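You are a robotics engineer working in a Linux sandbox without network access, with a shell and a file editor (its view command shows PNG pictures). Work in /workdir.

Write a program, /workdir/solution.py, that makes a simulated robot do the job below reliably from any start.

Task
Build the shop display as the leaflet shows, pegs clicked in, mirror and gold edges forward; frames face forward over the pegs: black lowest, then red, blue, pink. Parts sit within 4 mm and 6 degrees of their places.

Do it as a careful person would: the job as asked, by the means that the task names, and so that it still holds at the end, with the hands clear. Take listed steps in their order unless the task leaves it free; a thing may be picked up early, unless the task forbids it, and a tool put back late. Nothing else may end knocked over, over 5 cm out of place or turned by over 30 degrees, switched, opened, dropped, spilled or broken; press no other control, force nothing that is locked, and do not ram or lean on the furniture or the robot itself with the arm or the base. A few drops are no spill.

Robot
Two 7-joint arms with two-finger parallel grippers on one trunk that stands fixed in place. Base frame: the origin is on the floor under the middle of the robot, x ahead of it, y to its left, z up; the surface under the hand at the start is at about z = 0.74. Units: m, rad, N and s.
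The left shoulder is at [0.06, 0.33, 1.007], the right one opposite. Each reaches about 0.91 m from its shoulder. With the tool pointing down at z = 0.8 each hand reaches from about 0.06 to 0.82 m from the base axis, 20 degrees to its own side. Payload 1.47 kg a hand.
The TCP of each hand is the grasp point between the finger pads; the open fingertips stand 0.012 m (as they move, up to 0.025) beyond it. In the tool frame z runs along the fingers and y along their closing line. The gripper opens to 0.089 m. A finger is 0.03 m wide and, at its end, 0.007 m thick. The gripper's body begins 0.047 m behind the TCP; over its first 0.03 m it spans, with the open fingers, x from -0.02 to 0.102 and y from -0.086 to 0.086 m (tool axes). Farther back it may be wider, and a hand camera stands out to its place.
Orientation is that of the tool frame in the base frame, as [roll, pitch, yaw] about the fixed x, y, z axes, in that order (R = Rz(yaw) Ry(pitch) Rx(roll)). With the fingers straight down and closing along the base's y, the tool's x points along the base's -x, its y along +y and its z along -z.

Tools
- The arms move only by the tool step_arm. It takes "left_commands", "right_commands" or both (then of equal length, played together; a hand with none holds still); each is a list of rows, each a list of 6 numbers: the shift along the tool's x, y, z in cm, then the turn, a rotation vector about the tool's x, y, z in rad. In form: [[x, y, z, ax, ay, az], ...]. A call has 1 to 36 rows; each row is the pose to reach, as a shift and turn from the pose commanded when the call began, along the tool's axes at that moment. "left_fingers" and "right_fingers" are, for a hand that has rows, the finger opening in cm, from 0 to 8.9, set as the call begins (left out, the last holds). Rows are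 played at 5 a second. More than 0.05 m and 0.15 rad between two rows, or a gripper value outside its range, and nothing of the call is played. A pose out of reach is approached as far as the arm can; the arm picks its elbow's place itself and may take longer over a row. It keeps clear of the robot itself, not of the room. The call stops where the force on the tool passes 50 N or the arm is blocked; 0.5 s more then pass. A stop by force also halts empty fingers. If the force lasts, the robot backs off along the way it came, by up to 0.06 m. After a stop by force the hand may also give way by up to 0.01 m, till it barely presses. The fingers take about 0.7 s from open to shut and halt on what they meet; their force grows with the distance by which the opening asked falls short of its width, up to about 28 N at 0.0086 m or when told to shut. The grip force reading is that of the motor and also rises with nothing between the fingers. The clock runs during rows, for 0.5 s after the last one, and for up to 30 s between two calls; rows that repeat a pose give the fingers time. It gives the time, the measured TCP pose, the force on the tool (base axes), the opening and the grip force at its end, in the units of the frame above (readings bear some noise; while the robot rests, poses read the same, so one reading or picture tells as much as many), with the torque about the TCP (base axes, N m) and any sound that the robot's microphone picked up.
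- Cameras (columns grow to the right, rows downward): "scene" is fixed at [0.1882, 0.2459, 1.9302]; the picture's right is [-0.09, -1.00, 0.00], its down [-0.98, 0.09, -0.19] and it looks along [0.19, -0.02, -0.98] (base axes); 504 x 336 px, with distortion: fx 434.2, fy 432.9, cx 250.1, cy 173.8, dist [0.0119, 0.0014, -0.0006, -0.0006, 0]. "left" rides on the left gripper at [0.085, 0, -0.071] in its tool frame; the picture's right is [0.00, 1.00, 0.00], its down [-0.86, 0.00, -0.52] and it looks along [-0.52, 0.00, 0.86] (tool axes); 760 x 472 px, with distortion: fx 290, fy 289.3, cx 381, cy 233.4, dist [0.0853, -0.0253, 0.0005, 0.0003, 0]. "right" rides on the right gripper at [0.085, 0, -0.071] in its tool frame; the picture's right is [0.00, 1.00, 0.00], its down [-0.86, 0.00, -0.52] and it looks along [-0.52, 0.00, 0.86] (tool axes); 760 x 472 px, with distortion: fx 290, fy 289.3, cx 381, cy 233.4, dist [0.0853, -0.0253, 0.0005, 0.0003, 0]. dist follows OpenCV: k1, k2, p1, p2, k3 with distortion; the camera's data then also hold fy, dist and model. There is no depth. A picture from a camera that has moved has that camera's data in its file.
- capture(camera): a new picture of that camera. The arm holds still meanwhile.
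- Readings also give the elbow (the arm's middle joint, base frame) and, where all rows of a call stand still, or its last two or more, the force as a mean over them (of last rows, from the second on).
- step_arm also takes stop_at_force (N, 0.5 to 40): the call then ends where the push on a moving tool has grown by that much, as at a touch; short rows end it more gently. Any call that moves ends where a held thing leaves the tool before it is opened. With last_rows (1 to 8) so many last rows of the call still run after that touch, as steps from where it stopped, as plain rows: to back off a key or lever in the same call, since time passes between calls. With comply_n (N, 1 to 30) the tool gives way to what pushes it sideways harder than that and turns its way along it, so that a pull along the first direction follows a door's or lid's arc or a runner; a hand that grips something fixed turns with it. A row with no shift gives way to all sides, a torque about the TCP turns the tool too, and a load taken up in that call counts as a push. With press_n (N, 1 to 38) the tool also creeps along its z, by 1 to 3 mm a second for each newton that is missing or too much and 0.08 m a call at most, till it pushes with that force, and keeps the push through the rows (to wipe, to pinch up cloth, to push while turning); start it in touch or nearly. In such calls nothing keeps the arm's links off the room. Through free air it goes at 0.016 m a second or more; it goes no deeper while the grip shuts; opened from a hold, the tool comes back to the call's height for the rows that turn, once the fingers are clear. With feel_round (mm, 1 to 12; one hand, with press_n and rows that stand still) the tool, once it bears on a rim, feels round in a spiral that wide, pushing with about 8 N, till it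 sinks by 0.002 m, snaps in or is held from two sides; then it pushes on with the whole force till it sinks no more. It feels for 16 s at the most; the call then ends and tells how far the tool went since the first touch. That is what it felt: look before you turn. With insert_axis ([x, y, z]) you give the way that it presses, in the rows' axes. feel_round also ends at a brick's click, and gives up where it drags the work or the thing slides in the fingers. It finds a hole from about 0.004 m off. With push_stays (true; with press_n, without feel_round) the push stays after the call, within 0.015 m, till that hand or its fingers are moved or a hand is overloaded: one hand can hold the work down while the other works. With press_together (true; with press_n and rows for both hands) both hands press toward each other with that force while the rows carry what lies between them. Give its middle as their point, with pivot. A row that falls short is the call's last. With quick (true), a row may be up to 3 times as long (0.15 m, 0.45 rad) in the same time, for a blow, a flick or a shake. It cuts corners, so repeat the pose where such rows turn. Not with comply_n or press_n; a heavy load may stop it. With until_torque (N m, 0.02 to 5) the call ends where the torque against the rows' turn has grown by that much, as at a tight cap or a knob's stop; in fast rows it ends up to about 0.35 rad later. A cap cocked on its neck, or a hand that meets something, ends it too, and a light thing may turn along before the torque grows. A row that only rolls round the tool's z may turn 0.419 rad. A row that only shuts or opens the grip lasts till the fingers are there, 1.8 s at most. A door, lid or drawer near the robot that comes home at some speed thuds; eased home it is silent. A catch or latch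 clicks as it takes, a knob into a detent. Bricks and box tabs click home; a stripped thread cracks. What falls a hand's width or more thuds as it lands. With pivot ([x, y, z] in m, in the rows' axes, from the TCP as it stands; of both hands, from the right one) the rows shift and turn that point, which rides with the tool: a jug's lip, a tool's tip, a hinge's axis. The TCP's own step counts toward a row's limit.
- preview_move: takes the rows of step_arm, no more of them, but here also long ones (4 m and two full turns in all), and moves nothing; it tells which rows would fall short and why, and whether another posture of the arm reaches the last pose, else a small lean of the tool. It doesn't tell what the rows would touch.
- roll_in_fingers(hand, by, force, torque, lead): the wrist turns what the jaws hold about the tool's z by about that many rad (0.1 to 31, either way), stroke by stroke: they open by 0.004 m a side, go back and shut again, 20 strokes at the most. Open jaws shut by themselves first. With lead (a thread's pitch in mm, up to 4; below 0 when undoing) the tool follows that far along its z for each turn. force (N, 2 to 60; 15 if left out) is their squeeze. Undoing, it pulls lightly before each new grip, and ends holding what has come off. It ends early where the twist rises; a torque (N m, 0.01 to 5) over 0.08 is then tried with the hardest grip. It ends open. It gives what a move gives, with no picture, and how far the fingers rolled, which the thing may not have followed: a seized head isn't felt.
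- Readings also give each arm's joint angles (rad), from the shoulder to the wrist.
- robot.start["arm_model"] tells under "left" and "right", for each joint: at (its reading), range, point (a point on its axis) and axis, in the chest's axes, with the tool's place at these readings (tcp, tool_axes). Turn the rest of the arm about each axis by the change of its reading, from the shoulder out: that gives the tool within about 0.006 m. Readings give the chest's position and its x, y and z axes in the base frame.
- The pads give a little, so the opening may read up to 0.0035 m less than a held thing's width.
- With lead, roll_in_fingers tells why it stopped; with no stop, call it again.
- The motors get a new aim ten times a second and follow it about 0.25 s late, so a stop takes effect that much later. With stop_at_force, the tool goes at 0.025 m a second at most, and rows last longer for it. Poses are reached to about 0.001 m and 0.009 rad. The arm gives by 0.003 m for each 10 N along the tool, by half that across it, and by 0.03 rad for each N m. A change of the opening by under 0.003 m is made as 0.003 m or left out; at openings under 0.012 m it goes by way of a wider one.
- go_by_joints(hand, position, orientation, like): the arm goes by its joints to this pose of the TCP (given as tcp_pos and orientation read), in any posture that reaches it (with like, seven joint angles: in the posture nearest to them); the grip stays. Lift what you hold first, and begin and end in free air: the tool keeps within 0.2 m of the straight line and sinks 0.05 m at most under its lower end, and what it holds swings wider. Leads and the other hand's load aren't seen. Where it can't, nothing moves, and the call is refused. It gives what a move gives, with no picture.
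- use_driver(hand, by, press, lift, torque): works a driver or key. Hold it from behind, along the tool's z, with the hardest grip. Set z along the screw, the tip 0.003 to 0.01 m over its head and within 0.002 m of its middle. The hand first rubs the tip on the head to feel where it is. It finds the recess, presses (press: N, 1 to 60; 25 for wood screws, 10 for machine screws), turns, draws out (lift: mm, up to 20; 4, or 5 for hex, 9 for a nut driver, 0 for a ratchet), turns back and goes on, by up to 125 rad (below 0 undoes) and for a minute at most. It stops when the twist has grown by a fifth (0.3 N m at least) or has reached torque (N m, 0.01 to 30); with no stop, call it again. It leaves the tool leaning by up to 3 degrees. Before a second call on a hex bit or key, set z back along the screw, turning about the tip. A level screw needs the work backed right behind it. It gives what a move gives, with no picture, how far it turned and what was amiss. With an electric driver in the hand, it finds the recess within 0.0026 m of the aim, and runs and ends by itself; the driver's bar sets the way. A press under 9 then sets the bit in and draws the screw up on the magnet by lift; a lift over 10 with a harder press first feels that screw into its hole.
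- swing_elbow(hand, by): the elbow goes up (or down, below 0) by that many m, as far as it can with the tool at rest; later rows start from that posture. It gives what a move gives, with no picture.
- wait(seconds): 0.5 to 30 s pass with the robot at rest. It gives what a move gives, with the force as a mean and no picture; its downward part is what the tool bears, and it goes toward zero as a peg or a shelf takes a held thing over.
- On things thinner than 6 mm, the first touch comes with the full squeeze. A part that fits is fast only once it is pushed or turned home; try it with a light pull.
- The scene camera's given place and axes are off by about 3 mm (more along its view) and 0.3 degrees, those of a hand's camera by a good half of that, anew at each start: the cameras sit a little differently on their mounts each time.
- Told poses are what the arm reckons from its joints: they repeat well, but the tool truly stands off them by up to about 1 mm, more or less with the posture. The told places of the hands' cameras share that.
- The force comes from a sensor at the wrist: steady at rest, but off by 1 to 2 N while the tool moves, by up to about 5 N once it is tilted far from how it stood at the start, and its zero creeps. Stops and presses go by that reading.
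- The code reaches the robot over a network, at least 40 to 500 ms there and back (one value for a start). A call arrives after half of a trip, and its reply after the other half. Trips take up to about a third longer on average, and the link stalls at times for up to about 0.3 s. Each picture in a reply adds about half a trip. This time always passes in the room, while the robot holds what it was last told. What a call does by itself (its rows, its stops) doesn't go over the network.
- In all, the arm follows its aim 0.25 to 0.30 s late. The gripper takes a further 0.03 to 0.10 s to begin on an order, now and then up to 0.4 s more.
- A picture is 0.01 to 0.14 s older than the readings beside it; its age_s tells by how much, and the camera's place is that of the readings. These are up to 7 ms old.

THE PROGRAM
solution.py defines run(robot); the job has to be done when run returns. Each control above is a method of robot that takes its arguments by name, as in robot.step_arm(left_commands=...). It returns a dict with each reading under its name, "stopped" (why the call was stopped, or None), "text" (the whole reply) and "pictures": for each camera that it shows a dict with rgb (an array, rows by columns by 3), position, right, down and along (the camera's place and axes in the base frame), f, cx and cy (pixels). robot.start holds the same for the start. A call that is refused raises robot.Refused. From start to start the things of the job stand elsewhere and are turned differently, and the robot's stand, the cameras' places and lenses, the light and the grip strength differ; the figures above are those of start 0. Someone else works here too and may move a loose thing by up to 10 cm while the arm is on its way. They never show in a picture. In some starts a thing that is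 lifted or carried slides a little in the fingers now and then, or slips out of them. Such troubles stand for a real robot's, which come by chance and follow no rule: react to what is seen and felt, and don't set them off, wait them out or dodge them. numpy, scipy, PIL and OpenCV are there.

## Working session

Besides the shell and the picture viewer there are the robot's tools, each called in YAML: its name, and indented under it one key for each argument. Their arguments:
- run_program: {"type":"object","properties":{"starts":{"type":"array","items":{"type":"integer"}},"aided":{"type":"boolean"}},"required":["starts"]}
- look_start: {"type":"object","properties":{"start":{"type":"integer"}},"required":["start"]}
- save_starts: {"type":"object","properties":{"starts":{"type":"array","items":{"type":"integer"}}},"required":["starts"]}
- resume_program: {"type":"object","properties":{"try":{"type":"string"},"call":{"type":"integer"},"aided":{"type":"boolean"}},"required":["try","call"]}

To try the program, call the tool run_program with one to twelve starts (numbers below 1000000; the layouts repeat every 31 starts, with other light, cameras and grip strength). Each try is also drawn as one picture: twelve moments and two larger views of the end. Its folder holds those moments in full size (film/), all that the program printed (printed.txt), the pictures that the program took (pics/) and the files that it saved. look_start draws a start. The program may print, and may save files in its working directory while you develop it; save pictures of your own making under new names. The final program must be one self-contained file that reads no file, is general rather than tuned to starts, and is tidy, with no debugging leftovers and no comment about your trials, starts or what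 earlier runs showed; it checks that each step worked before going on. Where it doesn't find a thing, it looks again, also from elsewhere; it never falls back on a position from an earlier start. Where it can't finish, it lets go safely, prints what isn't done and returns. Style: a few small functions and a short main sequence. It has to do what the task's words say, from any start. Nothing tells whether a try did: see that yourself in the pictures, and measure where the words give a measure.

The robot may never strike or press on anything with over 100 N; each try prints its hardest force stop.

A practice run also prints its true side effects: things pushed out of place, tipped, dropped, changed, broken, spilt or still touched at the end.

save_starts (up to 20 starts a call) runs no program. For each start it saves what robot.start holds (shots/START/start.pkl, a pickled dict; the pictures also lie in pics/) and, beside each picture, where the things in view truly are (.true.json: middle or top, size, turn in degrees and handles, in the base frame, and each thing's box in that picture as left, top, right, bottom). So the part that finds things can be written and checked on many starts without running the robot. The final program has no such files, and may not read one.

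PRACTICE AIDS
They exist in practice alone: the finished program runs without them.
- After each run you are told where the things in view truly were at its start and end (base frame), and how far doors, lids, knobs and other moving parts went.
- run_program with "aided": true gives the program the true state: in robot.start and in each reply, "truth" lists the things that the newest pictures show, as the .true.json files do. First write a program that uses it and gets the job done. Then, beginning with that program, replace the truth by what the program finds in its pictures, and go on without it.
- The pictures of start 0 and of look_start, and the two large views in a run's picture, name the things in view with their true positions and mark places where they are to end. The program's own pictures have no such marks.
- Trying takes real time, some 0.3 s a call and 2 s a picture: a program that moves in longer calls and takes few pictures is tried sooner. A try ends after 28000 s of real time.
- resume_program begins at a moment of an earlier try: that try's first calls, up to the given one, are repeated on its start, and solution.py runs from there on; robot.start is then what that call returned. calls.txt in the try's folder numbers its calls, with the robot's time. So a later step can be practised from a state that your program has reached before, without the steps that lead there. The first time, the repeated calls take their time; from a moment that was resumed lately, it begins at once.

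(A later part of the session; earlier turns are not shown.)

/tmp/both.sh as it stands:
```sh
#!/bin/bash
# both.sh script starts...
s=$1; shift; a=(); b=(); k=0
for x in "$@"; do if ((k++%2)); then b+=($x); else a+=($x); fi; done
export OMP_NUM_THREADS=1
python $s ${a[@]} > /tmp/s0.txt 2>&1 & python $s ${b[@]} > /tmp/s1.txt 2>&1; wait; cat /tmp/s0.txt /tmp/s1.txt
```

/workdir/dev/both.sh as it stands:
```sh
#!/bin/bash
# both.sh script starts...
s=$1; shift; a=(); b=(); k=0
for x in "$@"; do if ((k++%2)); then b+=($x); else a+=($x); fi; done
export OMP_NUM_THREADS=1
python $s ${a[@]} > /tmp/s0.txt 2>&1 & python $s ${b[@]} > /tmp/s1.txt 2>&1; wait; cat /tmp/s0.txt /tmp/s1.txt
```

```bash
cd /workdir && dev/both.sh dev/dry.py 1 2 3 16
```

```text
 1 sid [the left hand found no way] put sid sid she she she she H peg put H peg H peg put H peg mir [the left hand found no way] put mir hea nam bla red blu [the right hand found no way] put blu [the right hand found no way] put blu pin [the right hand found no way] put pin [the right hand found no way] put pin [the right hand found no way] put put pin [the left hand found no way] put pin [the left hand found no way] put pin [the left hand found no way] put pin [the left hand found no way] put H pin [the left hand found no way] put pin [the left hand found no way] put pin [the left hand found no way] put pin [the left hand found no way] put [no pink frame could be put in its place] [not done: pink frame] robot 1067s pics 178 cpu 38s
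 3 ASIDE:peg put ASIDE:peg put sid sid ASIDE:peg put DRAW[-143.   27.]0 she she she she [the left hand found no way] [the left hand found no way] [the left hand found no way] [the left hand found no way] [the left hand found no way] [the left hand found no way] [the left hand found no way] [the left hand found no way] [the left hand found no way] [the left hand found no way] [the left hand found no way] [the left hand found no way] [no peg could be put in its place] [not done: peg, peg, peg, peg, mirror, header, name plate, black frame, red frame, blue frame, pink frame] robot 248s pics 51 cpu 123s
 2 UNBLOCK:peg [the hands can not get at the peg] sid sid UNBLOCK:peg [the hands can not get at the peg] she she she she H peg H peg H peg UNBLOCK:peg [the hands can not get at the peg] UNBLOCK:peg [the hands can not get at the peg] UNBLOCK:peg [the hands can not get at the peg] UNBLOCK:peg [the hands can not get at the peg] UNBLOCK:peg [the hands can not get at the peg] UNBLOCK:peg [the hands can not get at the peg] UNBLOCK:peg [the hands can not get at the peg] UNBLOCK:peg [the hands can not get at the peg] UNBLOCK:peg [the hands can not get at the peg] UNBLOCK:peg [the hands can not get at the peg] UNBLOCK:peg [the hands can not get at the peg] UNBLOCK:peg [the hands can not get at the peg] [no peg could be put in its place] [not done: peg, mirror, header, name plate, black frame, red frame, blue frame, pink frame] robot 370s pics 60 cpu 19s
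16 UNBLOCK:she [the hands can not get at the shelf] sid sid UNBLOCK:she [the hands can not get at the shelf] she she she UNBLOCK:she [the hands can not get at the shelf] UNBLOCK:she [the hands can not get at the shelf] UNBLOCK:she [the hands can not get at the shelf] UNBLOCK:she [the hands can not get at the shelf] UNBLOCK:she [the hands can not get at the shelf] UNBLOCK:she [the hands can not get at the shelf] UNBLOCK:she [the hands can not get at the shelf] UNBLOCK:she [the hands can not get at the shelf] UNBLOCK:she [the hands can not get at the shelf] UNBLOCK:she [the hands can not get at the shelf] UNBLOCK:she [the hands can not get at the shelf] UNBLOCK:she [the hands can not get at the shelf] [no shelf could be put in its place] [not done: shelf, peg, peg, peg, peg, mirror, header, name plate, black frame, red frame, blue frame, pink frame] robot 120s pics 30 cpu 17s
```

```bash
cd /workdir && wc -l src/* && cat src/a_geometry.py src/c_arms.py
```

```text
  220 src/a_geometry.py
  304 src/b_vision.py
  181 src/c_arms.py
  166 src/d_parts.py
  228 src/e_bench.py
  197 src/f_plans.py
  221 src/g_skills.py
  146 src/h_run.py
 1663 total
"""Builds the shop display of the leaflet from the parts on the bench.

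Every part, rack and gripper is a set of painted boxes. The same boxes serve to find a part in the
pictures, to measure its pose, and to keep the arms clear. Poses are 4 x 4 matrices; shapes are in mm.
"""
import contextlib
import functools
import itertools
import math
from dataclasses import dataclass, field, replace

import cv2
import numpy as np
from scipy.spatial.transform import Rotation

MM = 0.001
TABLE = 0.74
X, Y, Z = np.eye(3)
RANDOM = np.random.default_rng(0)


# ---------------------------------------------------------------- poses and boxes

def pose(at=(0, 0, 0), turn=(0, 0, 0)):
    at, turn = np.broadcast_arrays(np.array(at, float), np.array(turn, float))
    result = np.zeros(at.shape[:-1] + (4, 4))
    result[..., :3, :3] = Rotation.from_rotvec(turn.reshape(-1, 3).copy()).as_matrix().reshape(at.shape + (3,))
    result[..., :3, 3], result[..., 3, 3] = at, 1
    return result


def pose_of(x, y, z, at):
    result = np.eye(4)
    result[:3] = np.transpose([x, y, z, at])
    return result


def turn_about(point, turn):
    return pose(point) @ pose(turn=turn) @ pose(-np.asarray(point))


def turn_of(poses):
    return Rotation.from_matrix(poses[..., :3, :3]).as_rotvec()


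def place(poses, points):
    """Points of a body in the outer frame, for one pose or many."""
    if np.ndim(points) == 1:
        return poses[..., :3, :3] @ points + poses[..., :3, 3]
    return points @ poses[..., :3, :3].swapaxes(-1, -2) + poses[..., None, :3, 3]


def length(vectors):
    return np.linalg.norm(vectors, axis=-1)


def unit(vectors):
    return vectors / (length(vectors)[..., None] + 1e-12)


inverse = np.linalg.inv
BOX = np.dtype([('pose', float, (4, 4)), ('half', float, 3), ('paint', 'U8')])
SIGNS = np.array(list(itertools.product((-1, 1), repeat=3)))


def box(paint, *spans):
    """A box from its spans along x, y and z; a single number stands for a span about zero."""
    ends = np.array([span if np.ndim(span) else (-span, span) for span in spans]) * MM
    return np.array([(pose(ends.mean(1)), np.ptp(ends, axis=1) / 2, paint)], BOX)


def wire(paint, points, deep, wide):
    """Bars from point to point, so deep along y and so wide across."""
    bars = []
    for a, b in zip(np.array(points[:-1]), np.array(points[1:])):
        along = unit(b - a)
        across = unit(np.cross(along, Y))
        bars.append((pose_of(along, np.cross(across, along), across, (a + b) / 2 * MM),
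                     np.array([length(b - a), deep, wide]) / 2 * MM, paint))
    return np.array(bars, BOX)


def cylinder(paint, radius, span, sides=8):
    half = math.pi / sides
    slab = box(paint, radius * math.cos(half), radius * math.sin(half), span)
    return moved(slab, pose(turn=np.outer(np.arange(sides // 2) * 2 * half, Z))).ravel()


def moved(boxes, poses):
    placed = poses[..., None, :, :] @ boxes['pose']
    result = np.broadcast_to(boxes, placed.shape[:-2]).copy()
    result['pose'] = placed
    return result


def joined(groups):
    return np.concatenate([np.zeros(0, BOX), *groups])


def corners(boxes):
    return place(boxes['pose'], SIGNS * boxes['half'][..., None, :])


def cast(origin, rays, boxes):
    """For each ray: how far along it the first box is met, which box that is, and its normal there."""
    axes, half = boxes['pose'][:, :3, :3], boxes['half'].T[..., None].astype('f4')
    start = np.einsum('mi,mij->jm', origin - boxes['pose'][:, :3, 3], axes)[..., None].astype('f4')
    ways = (axes.transpose(2, 0, 1) @ rays.T + 1e-9).astype('f4')
    middle, spread = -start / ways, half / np.abs(ways)
    enters, leaves = middle - spread, (middle + spread).min(0)
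    enter = enters.max(0)
    enter[(enter > leaves) | (enter < 0)] = np.inf
    first, each = enter.argmin(0), np.arange(len(rays))
    normals = axes[first, :, enters[:, first, each].argmax(0)]
    return enter[first, each], first, -normals * np.sign((normals * rays).sum(1))[:, None]


def separation(a, b):
    """For pairs of boxes: the widest gap between them along any of their axes, or across two of them."""
    u, v = (np.ascontiguousarray(boxes['pose'][:, :3].transpose(2, 1, 0), 'f4') for boxes in (a, b))
    crossed = np.cross(u[:3, None], v[None, :3], axis=2).reshape(9, 3, -1)
    lines = np.concatenate([u[:3], v[:3], crossed])
    spans = np.concatenate([u[:3] * a['half'].T[:, None], v[:3] * b['half'].T[:, None], u[3:] - v[3:]], dtype='f4')
    along, sizes = np.abs(np.einsum('lin,sin->sln', lines, spans)), np.linalg.norm(lines, axis=1)
    return ((along[6] - along[:6].sum(0) - 1e-7) / (sizes + 1e-6)).max(0)


def clearance(bodies, obstacles, enough=0.03):
    """For each row of boxes, its gap to the obstacles (below zero where they overlap)."""
    flat, gaps = bodies.ravel(), np.full(bodies.size, enough)
    points, radii = flat['pose'][:, :, 3].T.astype('f4', order='C'), length(flat['half']).astype('f4')
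    near = [np.flatnonzero((np.abs(to_local @ points) - half).max(0) < radii + enough) for to_local, half in
            zip(inverse(obstacles['pose'])[:, :3].astype('f4'), obstacles['half'][..., None].astype('f4'))]
    own, other = np.concatenate([np.zeros(0, int), *near]), np.repeat(np.arange(len(near)), [len(each) for each in near])
    for first in range(0, len(own), 2000):
        pairs = slice(first, first + 2000)
        np.minimum.at(gaps, own[pairs], separation(flat[own[pairs]], obstacles[other[pairs]]))
    return gaps.reshape(bodies.shape).min(-1)


class Shape:
    """Boxes, with points along their edges that the pictures are compared with."""

    def __init__(self, *groups):
        self.boxes = joined(groups)
        self.corners = corners(self.boxes).reshape(-1, 3)
        self.centre = (self.corners.min(0) + self.corners.max(0)) / 2
        self.size = length(np.ptp(self.corners, axis=0))
        edges = []
        for frame, half, paint in self.boxes:
            for axis in np.flatnonzero(half > 1.9 * MM):
                count = math.ceil(math.sqrt(half[axis] / self.size * 250))
                along = np.outer((np.arange(count) + 0.5) / count * 2 - 1, frame[:3, axis] * half[axis])
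                for signs in SIGNS[SIGNS[:, axis] > 0] * (np.arange(3) != axis):
                    inward = -frame[:3, :3] @ (signs * np.minimum(half, self.size / 30))
                    edges += [(point, frame[:3, axis], frame[:3, :3] @ signs, inward, paint)
                              for point in place(frame, signs * half) + along]
        edges = np.array(edges, [(name, float, 3) for name in ('at', 'along', 'out', 'in')] + [('paint', 'U8')])
        local = place(inverse(self.boxes['pose']), edges['at'] + 0.2 * MM * edges['out'])
        self.edges = RANDOM.permutation(edges[~(np.abs(local) < self.boxes['half'][:, None]).all(2).any(0)])


# ---------------------------------------------------------------- the parts
# Axes as in the finished display: x to the viewer's right, y to the back, z up, from the middle of the foot.

def side_panel():
    treads = [box('navy', 2.5, (50 * k - 111, 50 * k - 61), (0, 34 + 28 * k)) for k in range(4)]
    tabs = [box('navy', 2.5, (50 * k - 96, 50 * k - 76), (34 + 28 * k, 39 + 28 * k)) for k in range(4)]
    prongs = [box('navy', 2.5, span, (126, 150)) for span in ((89, 97.5), (102.5, 111))]
    return Shape(*treads, *tabs, box('navy', 2.5, (89, 111), (0, 126)), *prongs)


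def spectacles(paint):
    angles = np.linspace(0, 2 * math.pi, 13)
    rim = np.c_[34.4 + 25.1 * np.cos(angles), -1.4 + 1.9 * np.cos(angles), 23.3 + 21.6 * np.sin(angles)]
    front = ((rim, 2.5), ([(0, -4.2, 34.8), (10, -3.1, 32.1)], 2.9), ([(57, 0.4, 31.4), (68, 3.6, 31.4)], 4.3))
    inner = [(-66, 6.2, 32.4), (15.9, 6.4, 32.3), (32, 6.6, 25.3), (55.7, 6.4, 2)]
    outer = [(66, 6.2, 32.4), (-15.7, 17.8, 32.3), (-31, 20.1, 25.3), (-54.6, 23.3, 2)]
    return Shape(*(wire(paint, np.multiply(points, (side, 1, 1)), 3.6, wide) for side in (-1, 1) for points, wide in front),
                 wire(paint, inner, 2, 3.8), wire(paint, outer, 2, 3.8))


PLINTH = Shape(box('wood', 98, 128, (0, 20)), box('shade', 50.3, (-118.3, -113.7), (20, 20.1)),
               *(box('shade', (x - 2.8, x + 2.8), (-102.3, 120.3), (20, 20.1)) for x in (-78, 78)))
PANEL = side_panel()
SHELF = Shape(box('white', 90, (-22.5, 24), (0, 5)), box('gold', 90, (-24, -22.5), (0, 5)),
              box('shade', 2.7, (-13.7, -8.3), (-0.1, 5.1)),
              *(box('shade', (x - 2.9, x + 2.9), 10.4, (-0.1, 5.1)) for x in (-78, 78)))
PEG = Shape(cylinder('gold', 3.1, (0, 5)), cylinder('gold', 6.7, (5, 17.5)), cylinder('gold', 5.5, (17, 21)))
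MIRROR = Shape(box('white', 90, 2, (0, 100)), box('white', 30, 2, (100, 112)), box('glass', 71, (-2.1, -2), (16, 94)))
HEADER = Shape(box('teal', 75, 6, (0, 40)))
PLATE = Shape(box('red', 50, 2, (0, 34)))
FRAMES = {paint: spectacles(paint) for paint in ('black', 'red', 'blue', 'pink')}

RAILS = Shape(*(box('grey', (x - 6, x + 6), 150, (0, 12)) for x in (-50, 50)))
PANEL_RACK = Shape(box('grey', 37, 120, (0, 17)))
MIRROR_RACK = Shape(box('grey', (-200, 100), (-87, 13), (0, 17)))
DISH = Shape(box('purple', 25, 25, (0, 15)))
CARTON = Shape(box('card', 80, 55, (0, 90)))
LEAFLET = Shape(moved(box('white', 212, (0, 4), (0, 300)), pose(turn=-0.496 * X)))


def tip_of(opening):
    """How far the fingertips stand beyond the TCP."""
    return -0.0305 + math.sqrt(0.055 ** 2 - (opening / 2 - 0.009) ** 2)


def fingers(opening, pieces=((14.8, 7.5, 17.5, 0), (14.8, 8.5, 38, 17.5))):
    """Pairs of boxes, each so wide, so thick from the pad outward, and from so far to so far behind the tip."""
    tip, pad = tip_of(opening) / MM, opening / 2 / MM
    return joined(box('black', wide, sorted((side * pad, side * (pad + thick))), (tip - far, tip - near))
                  for wide, thick, far, near in pieces for side in (-1, 1))


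def gripper(opening):
    """Fingers, knuckles, body and camera in the tool frame."""
    knuckles = (7.5, 55 - 0.11 * opening / MM, 107, 62)
    return joined([fingers(opening, ((14.8, 7.5, 38, 0), (10, 15, 38, 12), (15, 23, 54, 38), (15, 33, 72, 54), knuckles)),
                   box('white', (-22, 28), 52, (-85, -47)), box('white', (-55, 38), 50, (-160, -85)),
                   box('black', (28, 105), 17, (-110, -58))])


# ---------------------------------------------------------------- the arms

class Trouble(Exception):
    """A step has not worked."""


class NoWay(Trouble):
    """A hand can't get to a pose."""


class Chain:
    """The joints of one arm: where they put the tool, and which angles reach a pose."""
    EASY = np.array([1.1, -0.3, -0.7, 2.0, 0, 1.3, 0])
    PULL = np.array([0, 0.15, 0.08, 0, 0.05, 0, 0])

    def __init__(self, model, chest):
        self.zero = np.array(model['at'])
        self.points, self.axes = place(chest, np.array(model['point'])), unit(model['axis'] @ chest[:3, :3].T)
        self.tool = chest @ pose(model['tcp'], turn_of(np.transpose(model['tool_axes'])))
        self.low, self.high = np.transpose(model['range']) + [[0.15], [-0.15]]
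        self.low[3] = 0.5
        self.twists = np.zeros((7, 1, 4, 4))
        self.twists[:, 0, :3] = np.dstack([np.cross(np.eye(3), self.axes[:, None]), np.cross(self.points, self.axes)])

    def forward(self, joints):
        """The tool's pose, and a point and the axis of each joint."""
        angles = (joints - self.zero).T[..., None, None]
        turns = np.eye(4) + np.sin(angles) * self.twists + (1 - np.cos(angles)) * (self.twists @ self.twists)
        frames = np.stack(list(itertools.accumulate(turns, np.matmul)), 1)
        points, axes = (np.einsum('njab,jb->nja', frames[..., :3, :3], v) for v in (self.points, self.axes))
        return frames[:, -1] @ self.tool, points + frames[..., :3, 3], axes

    def solve(self, tools, near=None):
        """Angles with the elbow up, and whether they reach each pose with room left in all joints."""
        joints = np.broadcast_to(self.EASY if near is None else near, (len(tools), 7)).copy()
        for stage in range(24):
            now, points, axes = self.forward(joints)
            errors = np.c_[(tools - now)[:, :3, 3], 0.3 * (tools - now)[:, :3, 2]]
            slopes = np.dstack([np.cross(axes, now[:, None, :3, 3] - points), 0.3 * np.cross(axes, now[:, None, :3, 2])])
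            drift = self.PULL * (self.EASY - joints) * (near is None and stage < 16)
            left = errors[..., None] - slopes.swapaxes(1, 2) @ drift[..., None]
            steps = (slopes @ np.linalg.solve(slopes.swapaxes(1, 2) @ slopes + 4e-4 * np.eye(6), left))[..., 0] + drift
            steps /= np.maximum(1, np.abs(steps).max(1, keepdims=True) / 0.5)
            joints = np.clip(joints + steps, self.low, self.high)
        roll = np.arctan2((np.cross(now[:, :3, 0], tools[:, :3, 0]) * axes[:, 6]).sum(1), (now * tools)[:, :3, 0].sum(1))
        joints[:, 6] = (joints[:, 6] + roll + math.pi) % (2 * math.pi) - math.pi
        return joints, (length(errors) < 1.5 * MM) & (np.abs(joints[:, 6]) < self.high[6])

    def links(self, joints):
        """Cubes along the arm from the shoulder to the gripper."""
        tools, points, _ = self.forward(joints)
        upper, lower = np.linspace(points[:, 1], points[:, 3], 3), np.linspace(points[:, 3], points[:, 4], 5)[1:]
        cubes = joined(box('white', half, half, half) for half in (60, 60, 65, 60, 55, 50, 52, 45, 40))
        centres = np.stack([*upper, *lower, place(tools, -0.25 * Z), place(tools, -0.19 * Z)], 1)
        cubes = np.tile(cubes, (len(joints), 1))
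        cubes['pose'][..., :3, 3] = centres
        return cubes


def straight(start, end, step):
    turn = turn_of(inverse(start) @ end)
    count = math.ceil(max(length((end - start)[:3, 3]) / step, length(turn) / min(0.12, 4 * step), 1))
    shares = np.linspace(0, 1, count + 1)[1:, None]
    return pose(shares * (end - start)[:3, 3]) @ start @ pose(turn=shares * turn)


def offset(a, b, point=np.zeros(3)):
    """How far a point of a body lies apart in two poses, and the angle between them."""
    return length(place(a, point) - place(b, point)), length(turn_of(inverse(a) @ b))


class Arm:
    """One arm with its gripper and camera. Rows count from the commanded pose, which is kept as its aim."""
    GIVE = 0.4 * MM

    def __init__(self, robot, side):
        self.robot, self.side, self.sign = robot, side, 1 if side == 'left' else -1
        start, picture = robot.start, robot.start['pictures'][side]
        self.chain = Chain(start['arm_model'][side], pose_of(*start['chest axes'], start['chest position']))
        self.read(start)
        self.aim, self.gain, self.held, self.grip, self.clicks = self.pose, 1, None, None, 0
        self.mount = inverse(self.pose) @ pose_of(*(picture[key] for key in ('right', 'down', 'along', 'position')))
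        self.home = pointing_down(0.33, 0.6 * self.sign, 1.1)

    def read(self, reply):
        at, angles, joints, self.width, force = (reply[f'{self.side}_{name}'] for name in (
            'tcp_pos', 'orientation', 'joint angles', 'gripper_width', 'force'))
        self.pose = pose(at, Rotation.from_euler('xyz', angles).as_rotvec())
        self.joints, self.force = np.array(joints), np.array(force)

    def hand(self):
        """The gripper and what it holds, in the tool frame."""
        load = [moved(self.held.kind.shape.boxes, self.grip)] if self.held else []
        return joined([gripper(self.width), *load])

    def boxes(self):
        return joined([moved(self.hand(), self.pose), self.chain.links(self.joints[None])[0]])

    def play(self, poses, opening=None, **options):
        """Goes through the poses and gives the last reply. Raises Trouble if the load is lost on the way."""
        if opening is not None:
            options[f'{self.side}_fingers'] = 100 * min(opening, 0.089)
        for first in range(0, len(poses), 36):
            steps = inverse(self.aim) @ poses[first:first + 36]
            options[f'{self.side}_commands'] = np.c_[100 * steps[:, :3, 3], turn_of(steps)].tolist()
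            reply = self.robot.step_arm(**options)
            self.read(reply)
            self.aim = self.pose if reply['stopped'] else self.aim @ steps[-1]
            self.clicks += 'snap' in reply['text']
            if reply['stopped']:
                break
        if self.held:
            self.check_load(reply)
        return reply

    def check_load(self, reply):
        if 'left the tool' in reply['text']:
            self.read(self.robot.wait(seconds=1))
        thing, thing.pose = self.held, self.pose @ self.grip
        if self.width < 1.5 * MM:
            self.held, thing.fallen, thing.lost = None, True, True
            raise Trouble(f'the {thing.kind.name} slipped out of the fingers')

    def shift(self, by, step=0.015):
        self.play(straight(self.aim, pose(by) @ self.aim, step))

    def creep(self, goals, step, force):
        """Goes slowly from goal to goal, and stops where it meets something with that force."""
        self.play(np.concatenate([straight(a, b, step) for a, b in zip([self.aim, *goals], goals)]), stop_at_force=force)

    def set_fingers(self, opening):
        self.play(np.array([self.aim] * 2), opening)

    def feel_down(self, force):
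        """Presses down and feels round for the opening; then eases off until the hand no longer presses."""
        idle, down = self.force[2], (-self.aim[2, :3]).tolist()
        reply = self.play(np.array([self.aim] * 5), press_n=force, feel_round=3, insert_axis=down)
        if not reply['stopped']:
            self.shift(max(0, self.force[2] - idle) * self.GIVE * Z)
            self.aim = self.pose

    def route(self, goal, obstacles):
        """Poses along the lowest arch to the goal that keeps clear of the obstacles, or None."""
        first, (last, reached) = self.chain.solve(self.aim[None], self.joints)[0], self.chain.solve(goal[None])
        if not reached[0]:
            return None
        ends, tools, hand = np.r_[first, last], np.array([self.aim, goal]), self.hand()
        t = np.linspace(0, 1, 49)[:, None]
        blend = np.array([math.comb(5, k) for k in range(6)]) * t ** np.arange(6) * (1 - t) ** np.arange(5, -1, -1)
        for rise in (0, 0.03, 0.06, 0.1, 0.15, 0.2, 0.27, 0.35):
            raised = pose(np.outer(np.maximum(0, tools[:, 2, 3].min() + rise - tools[:, 2, 3]), Z)) @ tools
            over = np.c_[self.chain.solve(raised, ends)[0][:, :6], ends[:, 6]]
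            joints = blend @ np.r_[ends[:1], over[[0, 0, 1, 1]], ends[1:]]
            path = self.chain.forward(joints)[0]
            gaps = clearance(np.hstack([moved(hand, path), self.chain.links(joints)]), obstacles)
            away = np.array([sum(offset(path, end) * np.array([[1], [0.1]])) for end in tools])
            if (gaps >= np.minimum(0.02, (gaps[[0, -1], None] - 2 * MM + 0.15 * away).min(0))).all():
                rows = (offset(path[:-1], path[1:]) / np.array([[0.044], [0.13]])).max(0)
                rows = np.r_[0, np.cumsum(rows * (1 + 1.5 * np.exp(-away.min(0)[1:] / 0.03)))]
                marks = np.linspace(0, rows[-1], math.ceil(rows[-1]) + 2)[1:]
                poses = self.chain.forward(np.transpose([np.interp(marks, rows, angles) for angles in joints.T]))[0]
                return np.r_[poses, goal[None]]
        return None

    def picture(self):
        return self.robot.capture(camera=self.side)['pictures'][self.side]

    def view(self, picture, tool, in_the_way=()):
        return View(picture, tool @ self.mount, joined([moved(gripper(self.width)[:-1], tool), *in_the_way]), self.gain)

    def calibrate(self, pictures):
        """Takes the camera's brightness from the green top and its true mount from the open fingers."""
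        red, green, blue = np.concatenate([picture['rgb'][::4, ::4].reshape(-1, 3) for picture in pictures]).T.astype(float)
        self.gain = (160 / np.percentile(green[(green > 1.35 * red) & (green > 1.05 * blue) & (green > 50)], 75)) ** 0.8
        self.mount = calibrated(self.mount, [View(picture, self.mount, joined([]), self.gain) for picture in pictures], self.width)


def pointing_down(x, y, z, pitch=0):
    return pose((x, y, z), (math.pi + pitch) * Y)
```

```bash
cd /workdir && cat src/b_vision.py
```

```text
# ---------------------------------------------------------------- seeing

ANY = (-9, -9, 369, 369)
PAINTS = {  # Ranges of hue (degrees), saturation and brightness: from, wholly from, wholly to, to.
    'table': [((125, 140, 158, 167), (0.15, 0.27, 0.6, 0.7), (0.15, 0.25, 2, 2))],
    'teal': [((161, 170, 190, 198), (0.2, 0.33, 2, 2), (0.06, 0.14, 2, 2)),
             ((152, 160, 190, 198), (0.56, 0.68, 2, 2), (0.06, 0.14, 2, 2))],
    'navy': [((180, 200, 242, 255), (0.1, 0.2, 2, 2), (0.02, 0.08, 0.68, 0.8))],
    'blue': [((175, 212, 245, 258), (0.28, 0.45, 2, 2), (0.12, 0.22, 2, 2))],
    'red': [((-16, -8, 12, 26), (0.25, 0.52, 2, 2), (0.15, 0.28, 2, 2))],
    'pink': [((-40, -25, 8, 25), (0.06, 0.17, 0.42, 0.55), (0.36, 0.52, 2, 2))],
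    'gold': [((36, 42, 65, 95), (0.28, 0.45, 2, 2), (0.14, 0.26, 2, 2))],
    'wood': [((18, 25, 41, 48), (0.2, 0.3, 0.8, 2), (0.12, 0.3, 2, 2))],
    'card': [((18, 25, 56, 66), (0.25, 0.36, 2, 2), (0.12, 0.24, 2, 2))],
    'purple': [((250, 265, 300, 315), (0.25, 0.4, 2, 2), (0.06, 0.14, 2, 2))],
    'white': [(ANY, (-1, -1, 0.17, 0.27), (0.5, 0.72, 2, 2))],
    'grey': [(ANY, (-1, -1, 0.16, 0.28), (-1, -1, 0.7, 0.85))],
    'black': [(ANY, (-1, -1, 0.36, 0.52), (-1, -1, 0.17, 0.42))],
    'shade': [(ANY, (-1, -1, 2, 2), (-1, -1, 0.35, 0.7))],
    'glass': [(ANY, (-1, -1, 2, 2), (-1, -1, 0.5, 0.7))]}


class View:
    """A picture freed of its distortion, with the pose of its camera and the robot's boxes at that time."""

    def __init__(self, picture, camera, robot_boxes, gain):
        self.camera, self.robot_boxes, self.gain, self.known = camera, robot_boxes, gain, {}
        self.focal, self.middle = np.array([picture['f'], picture['fy']]), np.array([picture['cx'], picture['cy']]) - 0.5
        self.lens = np.r_[np.c_[np.diag(self.focal), self.middle], [Z]]
        whole = np.dstack([picture['rgb'], np.full(picture['rgb'].shape[:2], 255)]).astype(np.uint8)
        flat = cv2.undistort(whole, self.lens, np.array(picture['dist'], float))
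        self.rgb, self.valid = cv2.GaussianBlur(flat[..., :3], (0, 0), 0.5), (flat[..., 3] == 255).astype(np.uint8)
        self.hsv = cv2.cvtColor(self.rgb, cv2.COLOR_RGB2HSV_FULL)

    def project(self, points):
        local = (points - self.camera[:3, 3]) @ self.camera[:3, :3]
        return local[..., :2] / np.maximum(local[..., 2:], 0.005) * self.focal + self.middle, local[..., 2]

    def rays(self, pixels):
        return np.c_[(pixels - self.middle) / self.focal, np.ones(len(pixels))] @ self.camera[:3, :3].T

    def likeness(self, paint):
        """How much each pixel looks like this paint, from 0 to 255."""
        if paint not in self.known:
            level, ramp, layers = np.arange(256) / 256, (0, 255, 255, 0), []
            for hue, saturation, brightness in PAINTS[paint]:
                table = np.dstack([np.interp((level * 360 - hue[0]) % 360 + hue[0] + 1e-6, hue, ramp),
                                   np.interp(level, saturation, ramp), np.interp(level * self.gain, brightness, ramp)])
                h, s, v = cv2.split(cv2.LUT(self.hsv, table.astype(np.uint8)))
                layers.append(np.minimum(np.minimum(h, s), v))
            self.known[paint] = np.max(layers, 0) * self.valid
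        return self.known[paint]

    def cover(self, boxes):
        mask = np.zeros_like(self.valid)
        for pixels, depth in zip(*self.project(corners(boxes))):
            if depth.max() > 0.005:
                cv2.fillConvexPoly(mask, cv2.convexHull(np.rint(pixels).astype(np.int32)), 1)
        return grown(mask, 2)

    def evidence(self, paints, others):
        """Likeness to each paint, without the pixels that other things account for."""
        told = self.cover(self.robot_boxes) * 255
        for paint in set(others['paint']):
            told = np.maximum(told, self.cover(others[others['paint'] == paint]) * self.likeness(paint))
        return np.array([cv2.subtract(self.likeness(paint), grown(told, 1)) for paint in paints])


def grown(image, pixels):
    return cv2.dilate(image, np.ones((2 * pixels + 1,) * 2, np.uint8))


def sample(image, pixels):
    return cv2.remap(image, pixels.astype('f4'), None, cv2.INTER_LINEAR) if len(pixels) else np.zeros(pixels.shape[:2])


@dataclass
class Play:
    """How far a thing may be off: within a plane (shift, turn) and out of it (lift, tilt)."""
    shift: float
    turn: float
    lift: float = 1 * MM
    tilt: float = 0.004
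    normal: np.ndarray = field(default_factory=Z.copy)

    def spread(self):
        along, zero = np.outer(self.normal, self.normal), np.zeros((3, 3))
        across = np.eye(3) - along
        return np.block([[self.shift * across + self.lift * along, zero], [zero, self.turn * along + self.tilt * across]])


def nudged(poses, pivot, steps):
    centre = place(poses, pivot)
    return pose(centre + steps[..., :3], steps[..., 3:]) @ pose(-centre) @ poses


class Search:
    """Finds poses that put a shape's paints inside its edges, and not outside them."""

    def __init__(self, shape, views, others):
        edges = shape.edges[shape.edges['paint'] != 'glass'][:200]
        paints, self.paint = np.unique(edges['paint'], return_inverse=True)
        self.shape, self.views = shape, views
        self.points = np.stack([edges['at'] + edges['in'], edges['at'] + edges['out'] * max(2.5 * MM, shape.size / 40)], 1)
        self.sharp = [view.evidence(paints, others) for view in views]
        self.soft = [np.array([cv2.blur(layer, (5, 5)) for layer in layers]) for layers in self.sharp]

    def score(self, poses, images, count):
        points = self.points[:count].reshape(-1, 3)
        points, total = np.c_[points, np.ones(len(points))].T.astype('f4'), 0
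        weights = np.tile(np.float32([1, -0.7]), points.shape[1] // 2)
        for view, layers in zip(self.views, images):
            rows = (view.lens @ inverse(view.camera)[:3] @ poses).astype('f4').swapaxes(0, 1)
            u, v, depth = rows @ points
            depth = np.maximum(depth, 0.005)
            v = np.clip(v / depth, 0, layers.shape[1] - 1) + np.repeat(self.paint[:count], 2).astype('f4') * layers.shape[1]
            total = total + cv2.remap(np.concatenate(layers), u / depth, v, cv2.INTER_NEAREST) @ weights
        return total

    def guesses(self, resting, inside):
        """Poses like the resting ones, turned anyhow, with a point of the shape on a pixel of its paint."""
        main, count = np.bincount(self.paint).argmax(), 24000 // len(self.views)
        found = [resting[:1]]
        for view, layers in zip(self.views, self.sharp):
            pixels = np.argwhere(layers[main] > 100)[:, ::-1]
            if len(pixels):
                poses = pose(turn=np.outer(RANDOM.uniform(0, 2 * math.pi, count), Z)) @ RANDOM.choice(resting, count)
                own = place(poses, RANDOM.choice(self.points[self.paint == main, :1], count))[:, 0]
                rays, eye = view.rays(RANDOM.choice(pixels, count)), view.camera[:3, 3]
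                poses[:, :3, 3] += eye + rays * ((own[:, 2] - eye[2]) / np.minimum(rays[:, 2], -0.01))[:, None] - own
                found.append(poses[inside(place(poses, self.shape.centre))])
        return np.concatenate(found)

    def distinct(self, poses, scores, count):
        """The best poses, leaving out those that are nearly the same as a better one."""
        marks, left, picked = place(poses, self.points[:12, 0]), np.argsort(-scores), []
        while len(left) and len(picked) < count:
            picked.append(left[0])
            left = left[length(marks[left] - marks[left[0]]).max(1) > max(5 * MM, self.shape.size / 25)]
        return poses[picked]

    def climb(self, poses, play, keep):
        """The best poses reached from these by ever smaller random steps, best first."""
        poses = poses[np.argsort(-self.score(poses, self.soft, 24))[:2500]]
        poses = self.distinct(poses, self.score(poses, self.soft, 80), keep)
        for stage in range(10):
            steps = RANDOM.normal(size=(len(poses), 24 + 4 * stage, 6)) @ play.spread() * 0.72 ** stage
            steps *= RANDOM.random(steps.shape[:2])[..., None] * (np.arange(steps.shape[1]) > 0)[:, None]
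            tries = nudged(poses[:, None], self.shape.centre, steps)
            scores = self.score(tries.reshape(-1, 4, 4), self.soft if stage < 6 else self.sharp, 80 + 13 * stage)
            scores = scores.reshape(len(poses), -1)
            poses = self.distinct(tries[np.arange(len(poses)), scores.argmax(1)], scores.max(1), max(3, len(poses) * 0.72))
        return poses


class Outline:
    """The edges of a shape that show in a view, and what lies on their two sides."""

    def __init__(self, view, shape, where, others):
        edges = shape.edges[:800]
        pixels, depth = view.project(place(where, edges['at']))
        along, out = (view.project(place(where, edges['at'] + 1e-4 * edges[way]))[0] - pixels for way in ('along', 'out'))
        normals = unit(along[:, ::-1] * (1, -1))
        normals *= np.where((normals * out).sum(1) < 0, -1, 1)[:, None]
        keep = (depth > 0.03) & (length(along) * depth > 0.006)
        keep &= sample(view.valid, pixels[:, None] + normals[:, None] * [[-4], [4]]).min(1) > 0
        others = joined([others, view.robot_boxes])
        spots = view.project(corners(others))[0]
        near = (spots.max(1) > pixels.min(0) - 2).all(1) & (spots.min(1) < pixels.max(0) + 2).all(1)
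        boxes, eye = joined([moved(shape.boxes, where), others[near]]), view.camera[:3, 3]
        keep[keep] = cast(eye, view.rays(pixels[keep]), boxes)[0] > depth[keep] - 0.8 * MM
        pixels, normals, depth = pixels[keep], normals[keep], depth[keep]
        paint, own, upness, hidden = [], [], [], False
        for side in (-1.2, 1.2):
            far, which, normal = cast(eye, view.rays(pixels + side * normals), boxes)
            paint.append(np.where(np.isinf(far), 'table', boxes['paint'][which]))
            own.append(np.isfinite(far) & (which < len(shape.boxes)))
            upness.append(np.where(np.isinf(far), 1, normal[:, 2]))
            hidden = hidden | (~own[-1] & (far < depth - 2 * MM))
        same, step = paint[0] == paint[1], upness[0] - upness[1]
        shows = own[0] & ~hidden & (~same | (np.abs(step) > 0.6))
        self.view, self.at, self.normals = view, edges['at'][keep][shows], normals[shows]
        self.inner, self.outer = paint[0][shows], np.where(own[1], paint[1], '')[shows]
        self.crease = (same * np.sign(step))[shows, None]

    def measure(self, where, reach):
        """For each edge point: the pixel where the edge is seen, and how clearly."""
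        view, offsets = self.view, np.arange(-2 * reach - 3, 2 * reach + 4) / 2
        pixels = view.project(place(where, self.at))[0]
        lines = pixels[:, None] + self.normals[:, None] * offsets[:, None]
        colours = sample(view.rgb, lines).astype(float)
        slope = length(colours[:, 4:-2] - colours[:, 2:-4])
        darkens = np.sign(colours[:, :-6].sum(2) - colours[:, 6:].sum(2))
        fits = np.zeros_like(slope)
        for paint in set(self.inner) | set(self.outer) - {''}:
            like = sample(view.likeness(paint), lines) / 255
            before, after = like[:, :-6], like[:, 6:]
            inner = np.where(self.crease, (darkens == self.crease) * np.minimum(before, after) * 0.6, before - after)
            fits = np.maximum(fits, (self.inner == paint)[:, None] * inner)
            fits = np.maximum(fits, (self.outer == paint)[:, None] * (self.crease == 0) * (after - before))
        offsets = offsets[3:-3]
        best = (np.sqrt(slope) * fits * np.exp(-(offsets / reach) ** 2)).argmax(1)
        centre, each = offsets[best], np.arange(len(best))
        for _ in range(3):
            weights = slope ** 2 * np.exp(-(offsets - centre[:, None]) ** 2 / 1.5) + 1e-9
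            centre = weights @ offsets / weights.sum(1)
        clear = np.minimum(1, 2.5 * fits[each, best]) * np.clip(slope[each, best] / 6 - 0.5, 0, 1)
        return pixels + self.normals * centre[:, None], clear

    def errors(self, where, seen, pivot):
        """How far the seen edges are from the shape's, and how that changes with a small step of the shape."""
        view, points = self.view, place(where, self.at)
        pixels, depth = view.project(points)
        by_shift = np.c_[self.normals * view.focal, -(self.normals * (pixels - view.middle)).sum(1)] / depth[:, None]
        by_shift = by_shift @ view.camera[:3, :3].T
        return ((seen - pixels) * self.normals).sum(1), np.c_[by_shift, np.cross(points - place(where, pivot), by_shift)]


@dataclass
class Fit:
    pose: np.ndarray
    matched: float = 0.0
    expected: int = 0

    @property
    def share(self):
        return self.matched / (self.expected + 4)

    @property
    def worth(self):
        return self.share * self.matched


def fit(shape, views, others, start, play, guess=None, pivot=None):
    """Lays the shape's edges on those in the views, keeping within the play about the guess."""
    where, guess = start, start if guess is None else guess
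    pivot, stiffness = shape.centre if pivot is None else pivot, inverse(play.spread() @ play.spread())
    for stage, reach in enumerate((7, 4, 3, 3)):
        if stage % 2 == 0:
            outlines = [o for o in (Outline(view, shape, where, others) for view in views) if len(o.at) > 3]
        if not outlines:
            return Fit(start)
        seen, clear = zip(*(o.measure(where, reach) for o in outlines))
        clear = np.concatenate(clear)
        for scale in np.geomspace(reach * 0.7, reach * 0.3, 4):
            errors, slopes = map(np.concatenate, zip(*(o.errors(where, s, pivot) for o, s in zip(outlines, seen))))
            weights = clear / (1 + (errors / scale) ** 2) ** 2
            weights *= 6 * min(1, 60 / (weights.sum() + 1e-9))
            off = np.r_[place(where, pivot) - place(guess, pivot), turn_of(where @ inverse(guess))]
            step = np.linalg.solve(slopes.T * weights @ slopes + stiffness, slopes.T @ (weights * errors) - stiffness @ off)
            where = nudged(where, pivot, step)
    return Fit(where, (clear * np.exp(-(errors / 1.5) ** 2)).sum(), len(clear))


def calibrated(mount, views, opening):
    """The camera's true pose on its hand, from where the open fingers show in views taken in the tool frame."""
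    shape, play = Shape(fingers(opening)), Play(1.8 * MM, 0.002, 1.8 * MM, 0.002)
    found = Fit(np.eye(4))
    for _ in range(2):
        found = fit(shape, views, gripper(opening)[4:10], found.pose, play, np.eye(4), mount[:3, 3])
    return inverse(found.pose) @ mount if found.share > 0.5 else mount


def best_fit(shape, views, others, starts, play):
    return max((fit(shape, views, others, start, play) for start in starts), key=lambda found: found.worth)


def turned_round(shape, where):
    """The pose that is most easily taken for this one."""
    return where @ turn_about(shape.centre, math.pi * (X if shape is PEG else Z))


def refit(shape, views, others, starts, play, roam):
    """The fit at the first of these poses, unless one within the roaming play of any of them is clearly better."""
    near = fit(shape, views, others, starts[0], play)
    steps = RANDOM.normal(size=(300, len(starts), 6)) @ roam.spread()
    poses = Search(shape, views, others).climb(nudged(np.array(starts), shape.centre, steps).reshape(-1, 4, 4), roam, 12)
    far = best_fit(shape, views, others, poses[:2], play)
    return far if far.worth > 1.15 * near.worth + 0.5 else near


def find(shape, views, others, resting, play, inside):
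    """Looks for a shape wherever its centre is inside, in poses like the resting ones."""
    search = Search(shape, views, others)
    poses = search.climb(search.guesses(resting, inside), replace(play, shift=shape.size / 4, turn=0.6), 48)
    return best_fit(shape, views, others, [*poses[:3], turned_round(shape, poses[0])], play)


def bench_outline(views):
    """The corners of the green top, from where the views show it."""
    xs, ys = np.meshgrid(np.arange(0.1, 1.2, 0.005), np.arange(-0.7, 1.1, 0.005))
    cells = np.dstack([xs, ys, np.full_like(xs, TABLE)])
    green = np.any([sample(view.likeness('table') * (view.hsv[..., 1] > 80), view.project(cells)[0]) > 128 for view in views], 0)
    pieces = cv2.connectedComponents(cv2.erode(green.astype(np.uint8), np.ones((3, 3), np.uint8)))[1]
    largest = np.bincount(pieces[pieces > 0]).argmax()
    return cv2.convexHull(cells[pieces == largest][:, :2].astype('f4'))[:, 0]


def within(outline, points):
    """How far the points lie inside a convex outline."""
    inward = unit((np.roll(outline, -1, 0) - outline)[:, ::-1] * (-1, 1))
    return (points[..., :2] @ inward.T - (outline * inward).sum(1)).min(-1)
```

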